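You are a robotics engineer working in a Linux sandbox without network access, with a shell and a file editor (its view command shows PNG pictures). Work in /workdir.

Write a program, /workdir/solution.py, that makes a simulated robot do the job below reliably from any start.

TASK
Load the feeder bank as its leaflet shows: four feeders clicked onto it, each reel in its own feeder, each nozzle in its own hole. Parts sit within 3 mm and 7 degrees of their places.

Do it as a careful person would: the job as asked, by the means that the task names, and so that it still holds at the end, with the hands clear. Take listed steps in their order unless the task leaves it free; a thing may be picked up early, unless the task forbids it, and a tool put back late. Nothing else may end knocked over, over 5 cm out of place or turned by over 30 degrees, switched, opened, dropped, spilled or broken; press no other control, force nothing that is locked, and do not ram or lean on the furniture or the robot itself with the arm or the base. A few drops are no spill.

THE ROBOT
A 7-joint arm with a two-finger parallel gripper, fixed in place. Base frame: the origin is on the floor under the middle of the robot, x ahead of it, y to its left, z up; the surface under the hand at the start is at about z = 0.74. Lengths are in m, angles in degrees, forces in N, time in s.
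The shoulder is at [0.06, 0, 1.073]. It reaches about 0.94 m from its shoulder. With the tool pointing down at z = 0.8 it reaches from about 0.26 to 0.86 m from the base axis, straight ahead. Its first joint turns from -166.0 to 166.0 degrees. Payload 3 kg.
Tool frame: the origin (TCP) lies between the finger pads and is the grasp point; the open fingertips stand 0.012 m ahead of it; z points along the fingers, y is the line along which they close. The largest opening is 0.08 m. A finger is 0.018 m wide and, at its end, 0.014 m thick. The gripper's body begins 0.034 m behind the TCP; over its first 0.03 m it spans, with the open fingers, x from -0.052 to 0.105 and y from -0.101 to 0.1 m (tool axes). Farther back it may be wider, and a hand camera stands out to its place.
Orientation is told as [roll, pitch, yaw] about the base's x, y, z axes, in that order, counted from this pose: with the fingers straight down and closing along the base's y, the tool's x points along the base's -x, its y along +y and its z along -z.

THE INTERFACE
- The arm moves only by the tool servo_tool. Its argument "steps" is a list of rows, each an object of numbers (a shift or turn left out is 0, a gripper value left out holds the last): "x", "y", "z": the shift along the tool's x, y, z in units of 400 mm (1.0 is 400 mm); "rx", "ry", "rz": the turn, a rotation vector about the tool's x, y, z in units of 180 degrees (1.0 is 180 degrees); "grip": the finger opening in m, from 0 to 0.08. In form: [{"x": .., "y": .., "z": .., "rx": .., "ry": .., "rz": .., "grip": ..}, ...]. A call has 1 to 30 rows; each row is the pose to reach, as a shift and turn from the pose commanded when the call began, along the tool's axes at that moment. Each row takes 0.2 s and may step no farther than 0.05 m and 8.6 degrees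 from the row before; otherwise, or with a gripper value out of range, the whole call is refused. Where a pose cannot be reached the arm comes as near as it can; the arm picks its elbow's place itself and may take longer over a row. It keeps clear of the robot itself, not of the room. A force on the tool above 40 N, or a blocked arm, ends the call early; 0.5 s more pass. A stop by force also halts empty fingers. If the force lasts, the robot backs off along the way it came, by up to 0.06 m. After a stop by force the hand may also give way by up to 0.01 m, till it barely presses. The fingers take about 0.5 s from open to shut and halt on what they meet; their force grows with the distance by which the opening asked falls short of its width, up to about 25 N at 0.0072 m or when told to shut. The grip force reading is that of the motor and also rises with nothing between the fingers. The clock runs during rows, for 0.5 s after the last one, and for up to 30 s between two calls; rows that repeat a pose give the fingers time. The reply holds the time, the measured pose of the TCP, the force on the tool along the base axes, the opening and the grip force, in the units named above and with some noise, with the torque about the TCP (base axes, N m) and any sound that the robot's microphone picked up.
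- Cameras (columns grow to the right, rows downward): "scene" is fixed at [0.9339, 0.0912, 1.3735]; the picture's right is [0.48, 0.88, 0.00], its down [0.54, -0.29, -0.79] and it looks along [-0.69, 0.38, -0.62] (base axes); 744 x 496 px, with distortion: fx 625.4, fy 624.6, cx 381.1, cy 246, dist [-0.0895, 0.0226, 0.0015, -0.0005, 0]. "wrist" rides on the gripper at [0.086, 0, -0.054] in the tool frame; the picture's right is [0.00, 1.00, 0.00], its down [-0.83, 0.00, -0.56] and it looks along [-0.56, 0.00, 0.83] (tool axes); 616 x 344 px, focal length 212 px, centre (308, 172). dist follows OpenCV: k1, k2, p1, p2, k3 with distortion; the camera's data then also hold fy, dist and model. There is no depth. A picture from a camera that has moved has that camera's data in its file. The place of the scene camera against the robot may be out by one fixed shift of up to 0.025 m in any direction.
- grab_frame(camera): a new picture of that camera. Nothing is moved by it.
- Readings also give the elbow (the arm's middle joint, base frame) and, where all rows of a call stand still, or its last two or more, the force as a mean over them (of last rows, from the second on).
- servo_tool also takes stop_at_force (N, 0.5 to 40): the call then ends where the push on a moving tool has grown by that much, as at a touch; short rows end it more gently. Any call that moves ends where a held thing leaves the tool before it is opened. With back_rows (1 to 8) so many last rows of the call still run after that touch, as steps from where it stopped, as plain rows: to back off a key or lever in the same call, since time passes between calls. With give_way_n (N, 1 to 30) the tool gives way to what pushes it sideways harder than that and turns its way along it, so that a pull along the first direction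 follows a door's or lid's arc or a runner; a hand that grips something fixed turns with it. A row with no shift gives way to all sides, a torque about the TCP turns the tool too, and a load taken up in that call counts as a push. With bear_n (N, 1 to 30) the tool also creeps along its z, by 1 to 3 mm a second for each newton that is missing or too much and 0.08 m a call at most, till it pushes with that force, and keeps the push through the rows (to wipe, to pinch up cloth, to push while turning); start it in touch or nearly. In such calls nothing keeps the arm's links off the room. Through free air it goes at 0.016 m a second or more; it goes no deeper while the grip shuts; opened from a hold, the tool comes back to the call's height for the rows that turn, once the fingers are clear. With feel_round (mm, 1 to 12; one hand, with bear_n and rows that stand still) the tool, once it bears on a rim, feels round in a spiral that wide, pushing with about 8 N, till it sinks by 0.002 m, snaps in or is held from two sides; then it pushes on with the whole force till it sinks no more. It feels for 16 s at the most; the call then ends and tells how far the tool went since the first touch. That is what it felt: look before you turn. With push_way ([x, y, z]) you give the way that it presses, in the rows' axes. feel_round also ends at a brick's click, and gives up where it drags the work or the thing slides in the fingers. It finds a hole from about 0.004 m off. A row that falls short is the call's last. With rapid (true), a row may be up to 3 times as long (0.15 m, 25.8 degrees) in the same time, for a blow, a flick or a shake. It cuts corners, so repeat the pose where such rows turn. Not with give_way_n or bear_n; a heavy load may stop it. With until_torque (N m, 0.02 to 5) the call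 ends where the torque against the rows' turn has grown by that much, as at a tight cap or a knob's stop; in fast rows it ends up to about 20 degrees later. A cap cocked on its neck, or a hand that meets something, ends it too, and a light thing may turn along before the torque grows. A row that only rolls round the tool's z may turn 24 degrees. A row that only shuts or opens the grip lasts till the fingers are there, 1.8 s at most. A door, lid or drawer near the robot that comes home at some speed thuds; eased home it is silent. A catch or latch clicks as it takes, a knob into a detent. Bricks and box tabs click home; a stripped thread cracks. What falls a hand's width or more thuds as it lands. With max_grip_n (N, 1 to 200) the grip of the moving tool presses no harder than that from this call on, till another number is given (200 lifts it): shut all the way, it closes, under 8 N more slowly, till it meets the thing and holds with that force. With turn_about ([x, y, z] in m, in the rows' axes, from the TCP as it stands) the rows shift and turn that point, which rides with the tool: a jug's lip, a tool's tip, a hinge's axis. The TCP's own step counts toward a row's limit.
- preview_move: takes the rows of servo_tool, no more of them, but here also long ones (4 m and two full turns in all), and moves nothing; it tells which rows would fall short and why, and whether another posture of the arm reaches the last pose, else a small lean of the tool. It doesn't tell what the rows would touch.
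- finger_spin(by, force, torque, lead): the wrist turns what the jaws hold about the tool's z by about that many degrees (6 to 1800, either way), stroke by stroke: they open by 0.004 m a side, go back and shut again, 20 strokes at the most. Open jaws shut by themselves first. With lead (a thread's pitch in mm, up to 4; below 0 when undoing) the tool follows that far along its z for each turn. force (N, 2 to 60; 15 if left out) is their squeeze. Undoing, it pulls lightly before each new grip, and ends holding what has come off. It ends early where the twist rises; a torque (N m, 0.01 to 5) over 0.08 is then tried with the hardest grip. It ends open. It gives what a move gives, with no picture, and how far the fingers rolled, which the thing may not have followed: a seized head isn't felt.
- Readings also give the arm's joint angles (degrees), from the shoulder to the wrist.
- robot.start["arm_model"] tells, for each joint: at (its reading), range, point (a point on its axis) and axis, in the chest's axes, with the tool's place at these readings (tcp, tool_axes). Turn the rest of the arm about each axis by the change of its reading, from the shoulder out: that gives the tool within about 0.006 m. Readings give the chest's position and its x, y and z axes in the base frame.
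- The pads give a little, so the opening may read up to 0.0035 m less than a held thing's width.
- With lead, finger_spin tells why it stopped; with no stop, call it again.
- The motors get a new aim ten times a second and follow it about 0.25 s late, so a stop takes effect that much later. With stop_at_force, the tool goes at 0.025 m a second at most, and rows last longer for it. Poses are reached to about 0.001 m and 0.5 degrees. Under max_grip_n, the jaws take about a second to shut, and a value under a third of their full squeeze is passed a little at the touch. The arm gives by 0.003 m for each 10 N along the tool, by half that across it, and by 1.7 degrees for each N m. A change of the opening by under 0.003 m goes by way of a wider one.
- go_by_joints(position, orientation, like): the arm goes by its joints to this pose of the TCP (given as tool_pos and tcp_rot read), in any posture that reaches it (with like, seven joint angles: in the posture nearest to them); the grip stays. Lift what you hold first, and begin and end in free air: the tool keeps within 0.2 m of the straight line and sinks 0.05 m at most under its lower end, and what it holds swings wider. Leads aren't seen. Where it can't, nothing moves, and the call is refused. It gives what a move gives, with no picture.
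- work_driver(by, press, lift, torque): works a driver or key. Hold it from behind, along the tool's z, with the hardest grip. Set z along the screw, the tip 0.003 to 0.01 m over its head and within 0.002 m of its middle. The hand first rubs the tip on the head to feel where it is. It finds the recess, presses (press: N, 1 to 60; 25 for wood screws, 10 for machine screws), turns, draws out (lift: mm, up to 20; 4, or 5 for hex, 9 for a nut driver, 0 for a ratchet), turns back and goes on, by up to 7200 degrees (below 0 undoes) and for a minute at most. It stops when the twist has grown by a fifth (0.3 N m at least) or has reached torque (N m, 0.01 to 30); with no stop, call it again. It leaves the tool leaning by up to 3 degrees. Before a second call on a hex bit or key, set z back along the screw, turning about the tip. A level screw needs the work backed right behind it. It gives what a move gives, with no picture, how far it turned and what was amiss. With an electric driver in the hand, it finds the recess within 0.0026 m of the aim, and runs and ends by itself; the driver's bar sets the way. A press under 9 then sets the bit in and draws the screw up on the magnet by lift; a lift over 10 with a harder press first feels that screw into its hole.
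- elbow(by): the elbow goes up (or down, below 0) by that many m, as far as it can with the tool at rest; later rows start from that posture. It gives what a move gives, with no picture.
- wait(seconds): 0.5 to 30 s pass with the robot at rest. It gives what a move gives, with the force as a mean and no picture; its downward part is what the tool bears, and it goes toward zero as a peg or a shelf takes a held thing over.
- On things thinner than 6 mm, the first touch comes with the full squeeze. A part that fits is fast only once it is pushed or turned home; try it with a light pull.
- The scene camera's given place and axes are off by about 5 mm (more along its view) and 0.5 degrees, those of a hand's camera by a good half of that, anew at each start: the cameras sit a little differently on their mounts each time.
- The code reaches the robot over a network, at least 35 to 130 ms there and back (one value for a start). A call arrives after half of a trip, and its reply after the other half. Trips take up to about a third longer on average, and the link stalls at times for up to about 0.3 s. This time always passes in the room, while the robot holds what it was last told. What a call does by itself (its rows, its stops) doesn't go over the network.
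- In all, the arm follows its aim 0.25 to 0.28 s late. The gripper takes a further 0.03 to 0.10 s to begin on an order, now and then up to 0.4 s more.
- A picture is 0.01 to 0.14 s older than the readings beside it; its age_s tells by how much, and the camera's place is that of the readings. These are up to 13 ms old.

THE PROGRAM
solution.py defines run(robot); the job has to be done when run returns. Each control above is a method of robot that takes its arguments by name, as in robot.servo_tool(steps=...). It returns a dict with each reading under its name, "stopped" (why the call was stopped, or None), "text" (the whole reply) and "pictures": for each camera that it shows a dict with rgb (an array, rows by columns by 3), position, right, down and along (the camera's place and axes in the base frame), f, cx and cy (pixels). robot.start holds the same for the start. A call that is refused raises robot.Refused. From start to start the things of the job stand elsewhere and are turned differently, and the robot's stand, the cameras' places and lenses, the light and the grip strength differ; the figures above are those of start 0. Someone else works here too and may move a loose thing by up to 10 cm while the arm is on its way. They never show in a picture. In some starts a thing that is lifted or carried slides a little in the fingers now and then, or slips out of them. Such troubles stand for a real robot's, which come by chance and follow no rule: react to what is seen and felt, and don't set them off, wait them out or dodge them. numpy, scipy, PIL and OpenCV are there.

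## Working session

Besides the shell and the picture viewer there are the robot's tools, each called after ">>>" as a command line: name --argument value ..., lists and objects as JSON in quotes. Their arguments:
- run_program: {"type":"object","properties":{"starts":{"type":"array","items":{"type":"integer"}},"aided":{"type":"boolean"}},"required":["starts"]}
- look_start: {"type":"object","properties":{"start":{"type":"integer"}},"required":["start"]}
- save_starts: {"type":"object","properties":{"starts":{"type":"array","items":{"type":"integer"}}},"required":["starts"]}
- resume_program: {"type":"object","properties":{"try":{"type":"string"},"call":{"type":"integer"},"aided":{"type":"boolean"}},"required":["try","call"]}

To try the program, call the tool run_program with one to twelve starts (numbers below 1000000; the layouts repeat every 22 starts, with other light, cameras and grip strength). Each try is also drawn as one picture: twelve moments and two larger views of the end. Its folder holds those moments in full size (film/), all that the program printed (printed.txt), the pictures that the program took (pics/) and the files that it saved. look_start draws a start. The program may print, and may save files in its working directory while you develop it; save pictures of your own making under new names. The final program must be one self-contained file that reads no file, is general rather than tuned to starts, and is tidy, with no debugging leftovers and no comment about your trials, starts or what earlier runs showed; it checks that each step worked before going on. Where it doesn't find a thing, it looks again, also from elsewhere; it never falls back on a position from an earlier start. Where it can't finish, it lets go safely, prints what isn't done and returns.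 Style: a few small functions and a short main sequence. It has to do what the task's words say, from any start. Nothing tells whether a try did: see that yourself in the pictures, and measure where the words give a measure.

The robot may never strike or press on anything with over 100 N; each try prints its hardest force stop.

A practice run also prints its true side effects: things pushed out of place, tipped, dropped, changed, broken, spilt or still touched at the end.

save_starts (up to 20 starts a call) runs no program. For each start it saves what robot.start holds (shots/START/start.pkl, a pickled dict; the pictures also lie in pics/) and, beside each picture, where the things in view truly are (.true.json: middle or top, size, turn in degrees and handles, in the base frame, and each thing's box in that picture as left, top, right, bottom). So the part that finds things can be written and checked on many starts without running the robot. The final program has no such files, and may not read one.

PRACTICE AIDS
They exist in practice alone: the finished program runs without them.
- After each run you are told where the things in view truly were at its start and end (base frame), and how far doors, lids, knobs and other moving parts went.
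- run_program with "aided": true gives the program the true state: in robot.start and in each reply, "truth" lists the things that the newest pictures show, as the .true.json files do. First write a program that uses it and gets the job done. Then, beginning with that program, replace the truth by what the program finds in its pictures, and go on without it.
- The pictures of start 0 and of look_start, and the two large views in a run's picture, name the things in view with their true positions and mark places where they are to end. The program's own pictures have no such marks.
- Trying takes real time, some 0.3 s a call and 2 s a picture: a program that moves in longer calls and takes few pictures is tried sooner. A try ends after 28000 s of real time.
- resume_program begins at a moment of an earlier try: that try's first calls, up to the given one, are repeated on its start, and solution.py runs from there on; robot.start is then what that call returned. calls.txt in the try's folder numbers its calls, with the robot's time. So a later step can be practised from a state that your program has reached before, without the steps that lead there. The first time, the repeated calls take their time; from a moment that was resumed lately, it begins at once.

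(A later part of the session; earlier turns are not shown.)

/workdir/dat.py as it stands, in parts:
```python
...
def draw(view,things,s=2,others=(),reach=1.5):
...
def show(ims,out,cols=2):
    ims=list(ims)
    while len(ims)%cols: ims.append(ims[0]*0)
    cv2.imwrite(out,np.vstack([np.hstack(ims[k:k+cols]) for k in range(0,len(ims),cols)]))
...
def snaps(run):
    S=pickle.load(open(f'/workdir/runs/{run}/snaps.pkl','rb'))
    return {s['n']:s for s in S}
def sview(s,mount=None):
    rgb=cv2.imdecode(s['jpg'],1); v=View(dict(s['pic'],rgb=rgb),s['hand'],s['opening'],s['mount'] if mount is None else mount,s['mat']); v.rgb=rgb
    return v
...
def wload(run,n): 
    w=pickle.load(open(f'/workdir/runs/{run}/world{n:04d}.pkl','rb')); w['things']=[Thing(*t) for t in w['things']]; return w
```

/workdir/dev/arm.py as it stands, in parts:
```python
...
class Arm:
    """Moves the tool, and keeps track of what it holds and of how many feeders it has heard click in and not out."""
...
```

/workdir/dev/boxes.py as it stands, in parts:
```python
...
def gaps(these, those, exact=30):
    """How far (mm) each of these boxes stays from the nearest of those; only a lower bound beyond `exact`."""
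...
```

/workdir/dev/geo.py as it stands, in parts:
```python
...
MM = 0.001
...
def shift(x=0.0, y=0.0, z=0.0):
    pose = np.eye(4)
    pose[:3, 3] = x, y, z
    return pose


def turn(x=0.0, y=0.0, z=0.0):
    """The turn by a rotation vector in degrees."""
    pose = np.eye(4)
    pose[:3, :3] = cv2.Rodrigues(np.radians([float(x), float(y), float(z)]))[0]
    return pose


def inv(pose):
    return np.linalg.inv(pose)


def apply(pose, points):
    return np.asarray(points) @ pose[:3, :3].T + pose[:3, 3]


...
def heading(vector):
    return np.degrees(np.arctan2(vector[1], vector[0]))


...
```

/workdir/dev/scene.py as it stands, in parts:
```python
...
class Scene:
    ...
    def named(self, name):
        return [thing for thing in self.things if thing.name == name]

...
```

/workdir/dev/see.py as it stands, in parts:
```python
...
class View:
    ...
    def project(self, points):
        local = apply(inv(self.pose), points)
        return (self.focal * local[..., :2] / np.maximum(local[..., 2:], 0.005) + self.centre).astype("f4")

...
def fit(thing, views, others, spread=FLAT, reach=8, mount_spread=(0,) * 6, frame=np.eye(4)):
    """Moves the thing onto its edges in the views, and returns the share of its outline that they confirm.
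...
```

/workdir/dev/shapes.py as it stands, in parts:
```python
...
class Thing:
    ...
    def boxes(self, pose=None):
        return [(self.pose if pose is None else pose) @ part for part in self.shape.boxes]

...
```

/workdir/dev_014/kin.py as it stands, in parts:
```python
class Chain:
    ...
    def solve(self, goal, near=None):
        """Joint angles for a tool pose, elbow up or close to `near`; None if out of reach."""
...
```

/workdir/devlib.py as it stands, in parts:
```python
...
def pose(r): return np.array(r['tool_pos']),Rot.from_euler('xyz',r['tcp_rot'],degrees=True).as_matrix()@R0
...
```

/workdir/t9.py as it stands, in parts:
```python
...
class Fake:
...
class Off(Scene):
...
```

```bash
cd /workdir; cat runs/022*/log.txt
```

```text
  0 start      t200.5 p[-0.4 -4.8 41.0] r[0.0 0.0 0.0] F[-1.1 -0.8 3.2] M[0.08 -0.13 0.03] w17.9  
== [(13,), (18.6,)]
  1 g(13,)     t201.7 p[-0.4 -4.8 41.0] r[0.0 0.0 0.0] F[0.4 -0.0 -4.0] M[0.05 -0.01 -0.00] w18.0  
       gf 23.2
  2 g(18.6,)   t203.0 p[-0.3 -4.7 41.0] r[0.0 0.0 0.0] F[0.1 -0.5 0.2] M[-0.04 -0.03 -0.01] w19.2 ['pop'] 
       gf 0.0
  8 g(0,)      t207.9 p[-0.6 -4.5 81.2] r[0.0 0.0 0.0] F[-0.3 0.7 -0.9] M[-0.03 0.00 0.00] w0.0  
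       gf 29.1
 11 press-5,6  t212.6 p[35.9 -4.5 54.8] r[0.0 0.0 0.0] F[0.3 -0.1 -0.5] M[0.01 0.03 0.03] w0.0 ['snap'] stopped in row 12: the force on the tool changed by as much 
 13 g(20.5,)   t214.6 p[35.9 -4.6 82.2] r[0.0 0.0 0.0] F[0.1 0.1 -0.3] M[0.01 0.01 0.01] w19.9  
       gf 0.1
 19 back       t219.5 p[-0.9 -4.7 41.6] r[0.0 0.0 0.0] F[1.1 1.2 0.6] M[-0.02 0.02 -0.00] w19.9  
 20 g(0, 0)    t220.6 p[-0.8 -4.9 41.2] r[0.0 0.0 0.0] F[0.6 0.1 1.2] M[0.03 -0.03 -0.02] w17.7  
       gf 38.0
== [(13,), (19.5,)]
 21 g(13,)     t221.9 p[-0.8 -4.9 41.2] r[0.0 0.0 0.0] F[-0.8 0.7 0.4] M[-0.04 0.01 0.09] w17.8  
       gf 22.7
 22 g(19.5,)   t223.2 p[-0.3 -5.1 40.9] r[0.0 0.0 0.0] F[-0.4 0.1 -1.2] M[-0.01 0.01 -0.00] w19.1 ['pop'] 
       gf 0.0
 28 g(0,)      t228.2 p[-0.2 -5.0 81.3] r[0.0 0.0 0.0] F[0.0 0.3 0.2] M[-0.01 0.02 -0.00] w0.2  
       gf 29.2
 31 press-5,6  t232.8 p[36.1 -4.3 54.7] r[0.0 0.0 0.0] F[-0.6 -0.8 0.4] M[0.05 0.01 0.02] w0.2 ['snap'] stopped in row 12: the force on the tool changed by as much 
 33 g(20.5,)   t234.6 p[36.2 -4.6 82.0] r[0.1 -0.0 -0.0] F[0.4 -0.7 -0.5] M[-0.02 0.02 -0.00] w19.9  
       gf 0.1
 39 back       t239.5 p[-0.6 -4.3 41.1] r[0.1 -0.0 -0.0] F[0.0 0.6 0.3] M[0.00 0.03 -0.00] w19.9  
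 40 g(0, 0)    t240.7 p[-0.7 -4.4 41.1] r[0.1 -0.0 -0.0] F[0.0 0.3 0.6] M[-0.07 0.04 0.07] w17.8  
       gf 38.2
== [(13,), (20.5,)]
 41 g(13,)     t242.0 p[-0.7 -4.4 41.1] r[0.1 -0.0 -0.0] F[-0.1 -0.1 -0.1] M[0.04 0.01 -0.08] w17.9  
       gf 23.2
 42 g(20.5,)   t243.3 p[-0.7 -4.5 41.1] r[0.1 -0.0 -0.0] F[-0.5 0.1 -0.4] M[-0.01 -0.02 -0.04] w20.9 ['pop'] 
       gf 0.0
 48 g(0,)      t248.2 p[0.0 -4.5 80.9] r[0.1 -0.0 -0.0] F[-0.9 -0.5 0.2] M[0.01 -0.02 0.02] w0.0  
       gf 29.6
 51 press-5,6  t252.9 p[36.0 -5.0 54.6] r[0.0 0.0 0.0] F[-0.5 -0.2 0.5] M[-0.01 0.01 0.03] w0.0 ['snap'] stopped in row 12: the force on the tool changed by as much 
 53 g(20.5,)   t254.8 p[35.6 -5.1 81.4] r[0.1 -0.0 -0.0] F[0.5 -0.1 0.1] M[0.02 0.01 -0.00] w19.6  
       gf 0.0
 59 back       t259.6 p[-0.2 -4.8 41.0] r[0.1 -0.1 -0.0] F[0.1 -0.4 -0.7] M[-0.00 -0.01 -0.04] w19.6  
 60 g(0, 0)    t260.8 p[-0.5 -4.7 41.0] r[0.1 -0.0 -0.0] F[-1.9 -0.7 0.1] M[0.08 0.01 -0.07] w17.9  
       gf 38.5
== [(13,), (21.6,)]
 61 g(13,)     t262.1 p[-0.5 -4.7 41.0] r[0.1 -0.0 -0.0] F[-0.8 -0.9 0.3] M[-0.04 0.01 -0.01] w18.0  
       gf 23.2
 62 g(21.6,)   t263.4 p[-0.4 -4.8 41.0] r[0.1 -0.0 -0.0] F[0.1 0.1 -0.1] M[0.03 0.01 0.02] w22.0 ['pop'] 
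       gf 0.1
 68 g(0,)      t268.3 p[-0.8 -5.0 80.6] r[0.1 -0.0 -0.0] F[-0.1 -0.1 -0.3] M[0.02 -0.02 -0.04] w0.0  
       gf 29.9
 71 press-5,6  t272.7 p[36.3 -4.8 54.5] r[0.1 -0.0 -0.0] F[-0.5 -0.3 -0.5] M[-0.01 0.02 0.01] w0.0 ['snap'] stopped in row 10: the force on the tool changed by as much 
 73 g(20.5,)   t274.6 p[35.6 -5.0 82.2] r[0.1 -0.1 -0.0] F[0.5 0.1 -1.1] M[-0.00 -0.01 -0.03] w20.1  
       gf 0.2
 79 back       t279.4 p[-0.6 -4.6 41.5] r[0.2 -0.1 -0.0] F[0.5 0.8 -0.1] M[0.02 -0.02 0.03] w20.1  
 80 g(0, 0)    t280.6 p[-0.6 -4.6 41.0] r[0.2 -0.1 -0.0] F[0.9 0.7 -0.0] M[-0.06 0.06 0.08] w17.8  
       gf 38.1
== [(4, 8, 12, 16, 20)]
 81 g(4, 8, 12, 16, 20) t282.6 p[-0.4 -4.4 41.3] r[0.1 -0.0 0.1] F[0.2 -0.4 -0.1] M[0.05 0.01 -0.00] w19.7 ['pop'] 
       gf 0.0
 87 g(0,)      t287.5 p[-0.1 -5.0 80.8] r[0.1 -0.0 0.1] F[-0.2 -0.1 1.0] M[0.00 0.01 -0.01] w0.3  
       gf 29.5
 90 press-5,6  t292.0 p[35.9 -4.7 54.6] r[0.1 -0.0 0.1] F[-0.1 0.1 0.7] M[0.01 0.02 0.03] w0.3 ['snap'] stopped in row 11: the force on the tool changed by as much 
 92 g(20.5,)   t293.8 p[35.6 -4.9 82.3] r[0.1 -0.0 0.1] F[0.6 0.5 -0.4] M[-0.01 0.03 -0.03] w20.0  
       gf 0.1
 98 back       t298.7 p[-0.0 -4.4 40.9] r[0.1 -0.0 0.1] F[-0.1 -0.5 0.5] M[0.00 0.01 -0.01] w20.0  
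 99 g(0, 0)    t299.9 p[-0.3 -4.4 40.7] r[0.1 -0.0 0.1] F[-1.0 -0.7 0.5] M[0.00 0.08 0.07] w17.8 ['pop'] 
       gf 37.6
== [(19.5,)]
100 g(19.5,)   t301.2 p[-0.0 -5.0 40.9] r[0.1 0.0 0.2] F[-0.1 0.3 0.3] M[-0.01 0.02 -0.01] w20.0 ['snap, pop'] 
       gf 0.1
106 g(0,)      t306.1 p[-0.5 -4.5 80.9] r[0.1 0.0 0.2] F[-0.8 0.7 -0.2] M[-0.02 0.02 -0.02] w0.2  
       gf 29.9
109 press-5,6  t311.0 p[36.1 -4.5 54.5] r[0.1 0.0 0.2] F[-0.5 0.4 0.9] M[-0.01 0.03 0.01] w0.2 ['snap'] stopped in row 13: the force on the tool changed by as much 
111 g(20.5,)   t312.8 p[36.4 -4.9 81.6] r[0.2 -0.0 0.2] F[0.1 0.4 -0.3] M[-0.00 -0.03 0.01] w20.2  
       gf 0.0
117 back       t317.7 p[-0.7 -4.3 40.9] r[0.2 -0.0 0.2] F[-0.6 0.5 -0.7] M[0.01 0.01 -0.03] w20.2  
118 g(0, 0)    t318.9 p[-0.2 -4.7 40.8] r[0.2 0.1 0.2] F[-2.7 1.2 -0.1] M[0.00 0.03 0.01] w18.0 ['pop'] 
       gf 38.1
== [(20.5,)]
119 g(20.5,)   t320.2 p[-0.2 -4.7 40.7] r[0.2 0.1 0.2] F[-0.5 -0.8 0.0] M[-0.03 0.03 -0.00] w20.9 ['pop'] 
       gf 0.0
125 g(0,)      t325.1 p[-0.0 -5.1 80.9] r[0.2 0.1 0.2] F[-0.0 -0.8 -0.1] M[0.01 0.02 0.05] w0.0  
       gf 30.0
128 press-5,6  t329.8 p[36.8 -4.9 54.8] r[0.2 0.1 0.2] F[-0.1 -0.2 0.0] M[-0.02 -0.01 -0.02] w0.0 ['snap'] stopped in row 12: the force on the tool changed by as much 
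132 press-5,12 t335.8 p[36.2 -5.0 54.3] r[0.1 0.1 0.2] F[0.0 -1.3 1.4] M[-0.06 0.04 0.00] w0.0  stopped in row 15: the force on the tool changed by as much 
136 press15,12 t341.8 p[35.7 14.8 54.5] r[0.1 0.1 0.2] F[0.1 -1.0 1.2] M[-0.03 0.02 0.00] w0.0  stopped in row 14: the force on the tool changed by as much 
140 press-25,12 t347.2 p[36.1 -25.1 58.5] r[0.1 0.1 0.2] F[-0.0 -0.6 -0.2] M[-0.04 -0.01 0.01] w0.0  stopped in row 11: the force on the tool changed by as much 
142 g(20.5,)   t349.0 p[36.1 -25.4 82.0] r[0.2 0.1 0.2] F[0.4 0.1 0.5] M[0.03 -0.00 0.03] w19.9  
       gf 0.0
148 back       t353.9 p[-0.7 -4.4 41.2] r[0.2 -0.0 0.2] F[-0.1 0.2 -0.5] M[0.01 0.02 -0.02] w19.9  
149 g(0, 0)    t355.1 p[-1.0 -4.1 41.3] r[0.2 -0.0 0.1] F[-1.5 1.7 0.2] M[-0.05 -0.01 0.06] w18.1 ['snap'] 
       gf 37.9
== [(21.6,)]
150 g(21.6,)   t356.0 p[-0.1 -5.2 41.3] r[0.2 -0.0 0.1] F[-0.4 0.3 -0.1] M[0.01 -0.01 -0.06] w21.8 ['pop'] 
       gf 0.0
156 g(0,)      t361.0 p[-0.7 -5.0 81.2] r[0.2 -0.0 0.1] F[0.4 -0.1 0.6] M[-0.01 0.00 0.00] w0.1  
       gf 29.3
159 press-5,6  t365.6 p[36.0 -4.7 54.4] r[0.2 -0.0 0.1] F[-1.4 -0.8 2.0] M[-0.00 -0.00 -0.03] w0.1 ['snap'] stopped in row 12: the force on the tool changed by as much 
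161 g(20.5,)   t367.5 p[35.8 -5.0 82.1] r[0.2 -0.0 0.1] F[0.1 -0.0 -0.1] M[0.00 0.00 0.00] w19.8  
       gf 0.1
167 back       t372.4 p[-0.1 -4.9 41.4] r[0.2 -0.0 0.1] F[-0.6 -0.5 0.0] M[-0.02 0.01 0.00] w19.8  
168 g(0, 0)    t373.3 p[-0.5 -5.0 41.2] r[0.2 0.1 0.1] F[-1.1 0.0 -0.4] M[0.16 0.00 0.06] w18.0 ['pop'] 
       gf 37.8
== [(21.6, 21.6)]
169 g(21.6, 21.6) t374.3 p[-0.0 -5.3 41.0] r[0.3 -0.0 0.1] F[-0.2 0.1 -0.3] M[0.03 -0.01 0.01] w21.7 ['snap, pop'] 
       gf 0.0
175 g(0,)      t379.2 p[-0.6 -4.8 81.3] r[0.3 -0.0 0.1] F[0.1 -0.8 -0.9] M[-0.02 -0.04 -0.02] w0.1  
       gf 29.5
178 press-5,6  t383.9 p[36.2 -5.3 54.4] r[0.2 -0.0 0.1] F[-0.6 -1.0 1.3] M[-0.01 0.01 -0.00] w0.1 ['snap'] stopped in row 12: the force on the tool changed by as much 
180 g(20.5,)   t385.8 p[36.3 -5.3 81.6] r[0.3 -0.0 0.1] F[0.1 0.3 0.3] M[-0.00 -0.04 -0.01] w20.0  
       gf 0.1
186 back       t390.7 p[-0.1 -4.8 41.1] r[0.3 -0.0 0.1] F[0.8 -0.3 0.5] M[-0.04 -0.01 0.01] w20.0  
187 g(0, 0)    t391.9 p[-0.6 -4.9 40.9] r[0.3 0.1 0.2] F[-2.1 -1.3 0.4] M[-0.12 0.07 -0.09] w18.1 ['pop'] 
       gf 37.8
== [(23,)]
188 g(23,)     t392.9 p[-0.5 -4.7 41.1] r[0.3 -0.0 0.2] F[0.5 0.1 -0.2] M[0.01 0.01 -0.01] w22.7 ['snap, pop'] 
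       gf 0.0
194 g(0,)      t397.8 p[-0.1 -4.8 81.1] r[0.3 -0.0 0.2] F[0.1 -0.1 0.7] M[-0.01 -0.01 -0.02] w0.1  
       gf 29.7
197 press-5,6  t402.4 p[36.4 -4.5 54.7] r[0.3 -0.0 0.2] F[0.6 -0.8 -0.1] M[0.00 0.01 -0.02] w0.1 ['snap'] stopped in row 12: the force on the tool changed by as much 
199 g(20.5,)   t404.2 p[35.9 -5.3 82.0] r[0.3 -0.0 0.1] F[-0.3 0.8 0.2] M[0.02 -0.01 0.01] w19.9  
       gf 0.0
205 back       t409.1 p[-0.4 -4.1 41.4] r[0.3 -0.0 0.2] F[-0.3 -0.1 -0.4] M[0.01 0.01 -0.00] w19.9  
206 g(0, 0)    t410.3 p[-0.8 -4.2 41.4] r[0.3 -0.0 0.2] F[-1.8 -1.3 2.5] M[0.12 0.08 -0.03] w17.7  
       gf 38.5
```

```bash
cd /workdir; cat > slides.py <<'E'
import re,glob,sys,numpy as np
for f in sorted(glob.glob(f'runs/{sys.argv[1]}*/log.txt')):
    for l in open(f):
        m=re.search(r'fit (.*) hand (\S+) \[(.*?)\] \[(.*?)\] TRUE\[(.*?)\] yaw(\S+) tilt(\d+)',l)
        if m:
            a,r,t=[np.array(m[k].split(),float) for k in(3,4,5)]; tilt=int(m[7]); tilt=min(tilt,abs(90-tilt))
            if np.abs(a+t).max()>1.8 or tilt>1 or np.abs(a).max()>1.8: print(f[5:-8],l[:4],m[1],m[2],'fit',a,r,'true',(a+t).round(1),tilt)
E
python3 slides.py 019; python3 slides.py 01[234]
cat > t20.py <<'E'
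from dat import *
cv2.setNumThreads(1)
S=snaps('019_start50'); ns=[n for n in S if 167<n<=229]; print(ns)
V=[sview(S[n]) for n in ns[:6]]; w=wload('019_start50',229); T=w['things']
for t in S[ns[1]]['truth']:
    if t['name']=='tape feeder': print(t['centre'],t['yaw'],t['tilt'])
for t in T:
    if t.name=='feeder': print(t.pose[:3,3],t.pose[2,:3])
st=[t for t in T if t.name=='feeder stand'][0]
for yaw in(0,180):
  for x in(-51,-17,17,51):
    t=Thing('feeder',st.pose@turn(z=yaw)@shift(x*MM)); P=t.pose; s=fit(t,V,[b for o in T if o.kind!='feeder' for b in o.boxes()]); print(yaw,x,round(s,2),(inv(P)@t.pose)[:3,3]*1000,gaps(t.boxes()[:1],[o.boxes()[0] for o in T])[0])
show([draw(v,T,1.5) for v in V[2:6]],'v/a.png',2)
E
OMP_NUM_THREADS=1 python3 t20.py
```

```text
019_start44  252 feeder 0.46/63 fit [ 0.1 -1.8 -1.4] [-1.5  0.   0.1] true [-0.9 -2.3 -2. ] 2
019_start46   56 green nozzle 0.38/11 fit [-0.   0.5 -0.5] [ 1.1 -0.   0. ] true [-0.5  1.2 -0.6] 2
019_start46  231 feeder 0.35/78 fit [ 0.1 -4.5  1.1] [ 0.6  0.  -0. ] true [ 0.3 -1.1 -0.2] 0
019_start46  249 feeder 0.52/82 fit [-0.1 -2.9  1.5] [-1.4 -0.  -0. ] true [ 0.  -1.7 -0.3] 1
019_start46  350 orange nozzle 0.40/15 fit [-0.2 -0.2 -1.3] [-0.5  0.9 -0. ] true [ 0.1  0.4 -1.3] 2
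019_start47   89 feeder 0.54/58 fit [ 0.  -2.2 -0. ] [-0.4  0.  -0. ] true [ 0.5 -1.1 -0.1] 0
019_start47  438 orange nozzle 0.43/13 fit [-0.2 -0.7 -0.7] [-0.6  0.2 -0. ] true [-0.5  0.6 -1.3] 2
019_start48  477 orange nozzle 0.47/19 fit [ 0.9  1.7 -0.3] [ 0.4 -0.2  0. ] true [-1.5 -1.8 -1.1] 2
019_start49  134 feeder 0.41/97 fit [ 2.8 -1.3 -0.5] [ 0. -0. -4.] true [-1.   0.2 -1.2] 0
019_start49  183 feeder 0.68/124 fit [-0.1  0.1 -2.1] [-0.4  0.1  0. ] true [-0.3  0.  -0.8] 0
019_start50  578 orange nozzle 0.53/19 fit [-0.9 -0.4 -1.1] [ 0.5 -0.9  0. ] true [ 0.8  0.3 -1.7] 2
014_start21  108 feeder 0.66/106 fit [-0.6 -1.4 -3.5] [-0.4 -0.1 -0.2] true [ 0.2 -0.9 -1.5] 1
014_start21  128 feeder 0.67/103 fit [-0.1  5.1  1.4] [ 3.9 -0.  -0.1] true [0.8 4.9 1.7] 4
014_start3  738 orange nozzle 0.41/13 fit [-0.2 -0.1 -0.6] [-0.4 -1.3 -0. ] true [ 1.   0.3 -1.9] 1
[181, 183, 185, 191, 193, 195, 199, 201, 203, 208, 210, 212, 215, 217, 219, 225, 227, 229]
[0.382, 0.484, 0.781] 8.0 0
[0.346, 0.479, 0.781] 8.0 0
[0.179, 0.541, 0.772] 1.0 0
[0.22, 0.542, 0.774] 2.0 16
[0.38 0.48 0.76] [0. 0. 1.]
[0.35 0.48 0.76] [0. 0. 1.]
[0.18 0.54 0.75] [0. 0. 1.]
0 -51 0.12 [-1.75  9.39 -0.01] -0.011644453074974997
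0 -17 0.11 [4.81 2.16 0.  ] 0.00214152018101349
0 17 0.46 [-0.37  0.61  0.2 ] -17.99999999998916
0 51 0.27 [-4.02  0.2   0.04] 0.042822645776187385
180 -51 0.21 [ 4.07 -3.23 -0.03] -0.04819916264827556
180 -17 0.28 [ 0.85 -1.61  0.09] -18.38560736462719
180 17 0.11 [-5.15 -0.78 -0.06] -0.07014670731321157
180 51 0.12 [2.29 2.25 0.01] 0.004272650000032574
```

```bash
cd /workdir; cat > t21.py <<'E'
from dat import *
ims=[]
for run,n in(('019_start44',513),('019_start46',443),('019_start46',368),('019_start46',510)):
    s=snaps(run)[n]; v=sview(s); t=[t for t in s['truth'] if t['name']=='placer nozzle' and t['tilt']>45][0]; print(t)
    c=v.project(np.array([t['centre']]))[0]
    ims.append(cv2.resize(cv2.getRectSubPix(v.rgb[...,::-1].copy(),(90,90),tuple(map(float,c))),None,fx=5,fy=5,interpolation=cv2.INTER_CUBIC))
show(ims,'v/a.png',4)
E
python3 t21.py; python3 - <<'E'
import cv2,glob,numpy as np
f=sorted(glob.glob('/workdir/runs/019_start44/film/*'))[-1]; g=sorted(glob.glob('/workdir/runs/019_start46/film/*'))[-1]
cv2.imwrite('/workdir/v/b.png',np.hstack([cv2.imread(f),cv2.imread(g)]))
E
```

```text
{'name': 'placer nozzle', 'centre': [0.397, 0.374, 0.748], 'size': [0.016, 0.016, 0.032], 'yaw': 163.0, 'tilt': 90, 'foot_top_z': [0.737, 0.759]}
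{'name': 'placer nozzle', 'centre': [0.456, 0.311, 0.748], 'size': [0.016, 0.016, 0.032], 'yaw': 91.0, 'tilt': 90, 'foot_top_z': [0.738, 0.759]}
{'name': 'placer nozzle', 'centre': [0.456, 0.311, 0.748], 'size': [0.016, 0.016, 0.032], 'yaw': 91.0, 'tilt': 90, 'foot_top_z': [0.738, 0.759]}
{'name': 'placer nozzle', 'centre': [0.456, 0.311, 0.748], 'size': [0.016, 0.016, 0.032], 'yaw': 91.0, 'tilt': 90, 'foot_top_z': [0.738, 0.759]}
```

View /workdir/v/a.png

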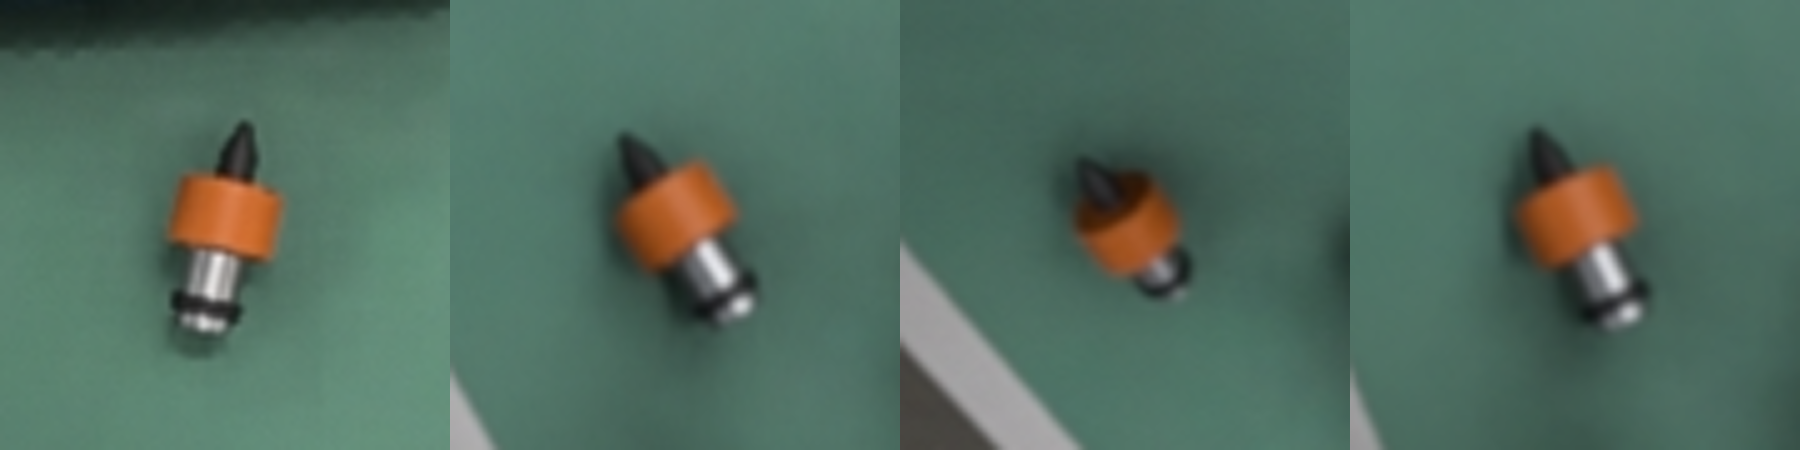

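View /workdir/v/b.png

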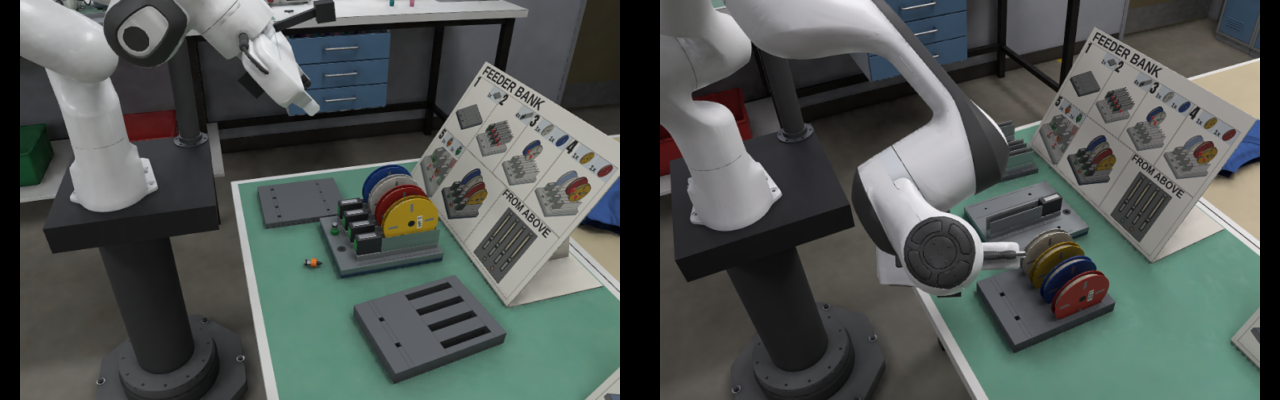

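```bash
cd /workdir; cat > t21.py <<'E'
from dat import *
cv2.setNumThreads(1)
for run in('012_start0','014_start3','019_start44','019_start46'):
    try: S=snaps(run)
    except Exception as e: print(run,e); continue
    print(run,{(tuple(t['centre']),t['tilt'],tuple(t['foot_top_z'])) for s in S.values() for t in s['truth'] if t['name']=='placer nozzle' and t['tilt']>45})
for run,ns,w in(('019_start44',range(486,514),507),('019_start46',range(368,511),466)):
    S=snaps(run); V=[sview(S[n]) for n in S if n in ns]; t0=[t for t in wload(run,w)['things'] if t.name=='orange nozzle'][0]
    print(t0.pose)
    for tilt in(80,90,98,106):
        t=Thing(t0.name,t0.pose); c=apply(t.pose,[0,0,.014]); t.pose=shift(c[0],c[1],.7478)@turn(z=heading(t.pose[:3,0]))@turn(x=tilt)@shift(z=-.014)
        print(tilt,round(fit(t,V,[],(5,5,3,10,10,10),3),2),np.degrees(np.arccos(t.pose[2,2])).round(1),apply(t.pose,[0,0,.014])*1000)
E
OMP_NUM_THREADS=1 python3 t21.py
```

```text
012_start0 [Errno 2] No such file or directory: '/workdir/runs/012_start0/snaps.pkl'
014_start3 {((0.612, -0.132, 0.749), 106, (0.734, 0.764))}
019_start44 {((0.397, 0.374, 0.748), 90, (0.737, 0.759))}
019_start46 {((0.456, 0.311, 0.748), 90, (0.738, 0.759))}
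[[ 1.   -0.02 -0.08  0.4 ]
 [-0.08 -0.27 -0.96  0.39]
 [-0.    0.96 -0.27  0.75]
 [ 0.    0.    0.    1.  ]]
80 0.77 78.8 [397.36 375.08 749.03]
90 0.77 80.6 [397.4  375.1  748.96]
98 0.71 99.4 [397.62 374.64 747.93]
106 0.74 105.8 [397.52 374.9  748.35]
[[ 0.42  0.25  0.87  0.44]
 [ 0.91 -0.13 -0.4   0.32]
 [ 0.01  0.96 -0.28  0.75]
 [ 0.    0.    0.    1.  ]]
80 0.64 89.2 [455.15 311.93 749.54]
90 0.69 97.5 [455.12 311.84 749.26]
98 0.7 100.6 [455.04 311.84 749.24]
106 0.71 102.1 [455.01 311.83 749.23]
```

```bash
cd /workdir; cat > t22.py <<'E'
from t9 import *
w=wload('019_start44',507); S=snaps('019_start44')
R=Fake(w['start']); s=Off(Arm(R)); s.mount=S[513]['mount']; s.things=w['things']; s.bank=s.named('bank')[0]; ch=s.arm.chain
print(ch.low,ch.high)
H=S[513]['hand']; print(H); q=ch.solve(H); print(q)
for d in (0,.02,.04,.05,.06):
    q2=ch.solve(H@shift(z=d),q); print(d,q2, ch.solve(H@shift(z=d)))
q=ch.solve(H@shift(z=.04),q); P=H@shift(z=.04)
for k in range(8):
    P=shift(z=.05)@P; q1=ch.solve(P,q); print(P[:3,3],q1); q=q if q1 is None else q1
E
OMP_NUM_THREADS=1 python3 t22.py; sed -n '510,530p' runs/019_start44/calls.txt
```

```text
[-161.  -96. -161.    9. -161.  -30. -206.] [161.  96. 161. 171. 161. 176. 116.]
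[[ 0.07  1.    0.06  0.39]
 [ 0.75 -0.09  0.65  0.33]
 [ 0.65 -0.   -0.76  0.8 ]
 [ 0.    0.    0.    1.  ]]
[ -11.34   40.13   33.52  148.61  -46.58  -24.76 -206.  ]
0 [ -11.34   40.13   33.52  148.61  -46.58  -24.76 -206.  ] [ -11.34   40.13   33.52  148.61  -46.58  -24.76 -206.  ]
0.02 [  -5.56   42.31   29.94  146.07  -44.81  -26.65 -206.  ] [  -5.57   42.31   29.95  146.07  -44.81  -26.64 -206.  ]
0.04 [  -0.73   44.74   27.18  143.4   -43.18  -28.1  -206.  ] [  -0.72   44.73   27.18  143.4   -43.18  -28.1  -206.  ]
0.05 [   1.41   46.01   26.04  142.01  -42.42  -28.69 -206.  ] [   1.41   46.01   26.04  142.01  -42.42  -28.7  -206.  ]
0.06 [   3.36   47.32   25.06  140.59  -41.69  -29.2  -206.  ] [   3.37   47.32   25.05  140.59  -41.69  -29.2  -206.  ]
[0.4  0.36 0.82] [ -10.68   38.15   37.02  147.12  -45.72  -22.16 -202.39]
[0.4  0.36 0.87] [ -23.35   33.81   48.54  147.37  -59.98  -15.06 -187.72]
[0.4  0.36 0.92] [ -45.55   43.11   71.    147.    -74.      1.92 -177.71]
[0.4  0.36 0.97] [ -56.48   45.25   85.69  150.09  -59.93    9.62 -187.86]
[0.4  0.36 1.02] [ -62.65   53.49   96.46  149.2   -59.39   21.51 -186.67]
[0.4  0.36 1.07] [ -63.89   62.45  104.37  146.72  -60.11   33.73 -184.12]
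[0.4  0.36 1.12] [ -62.36   68.94  111.11  143.16  -59.4    44.18 -182.16]
[0.4  0.36 1.17] [ -59.89   71.89  117.17  138.7   -57.06   52.13 -181.12]
510 641.6 s go_by_joints
511 643.2 s go_by_joints
512 644.2 s go_by_joints
513 644.3 s grab_frame
514 645.5 s go_by_joints
515 646.2 s go_by_joints
516 647.0 s go_by_joints
517 647.8 s go_by_joints
518 648.7 s go_by_joints
519 651.5 s servo_tool
520 652.7 s servo_tool
521 655.6 s servo_tool
522 656.6 s servo_tool
523 659.6 s servo_tool
524 660.6 s servo_tool
525 663.5 s servo_tool
526 664.4 s servo_tool
527 667.3 s servo_tool
528 668.3 s servo_tool
529 671.2 s servo_tool
```

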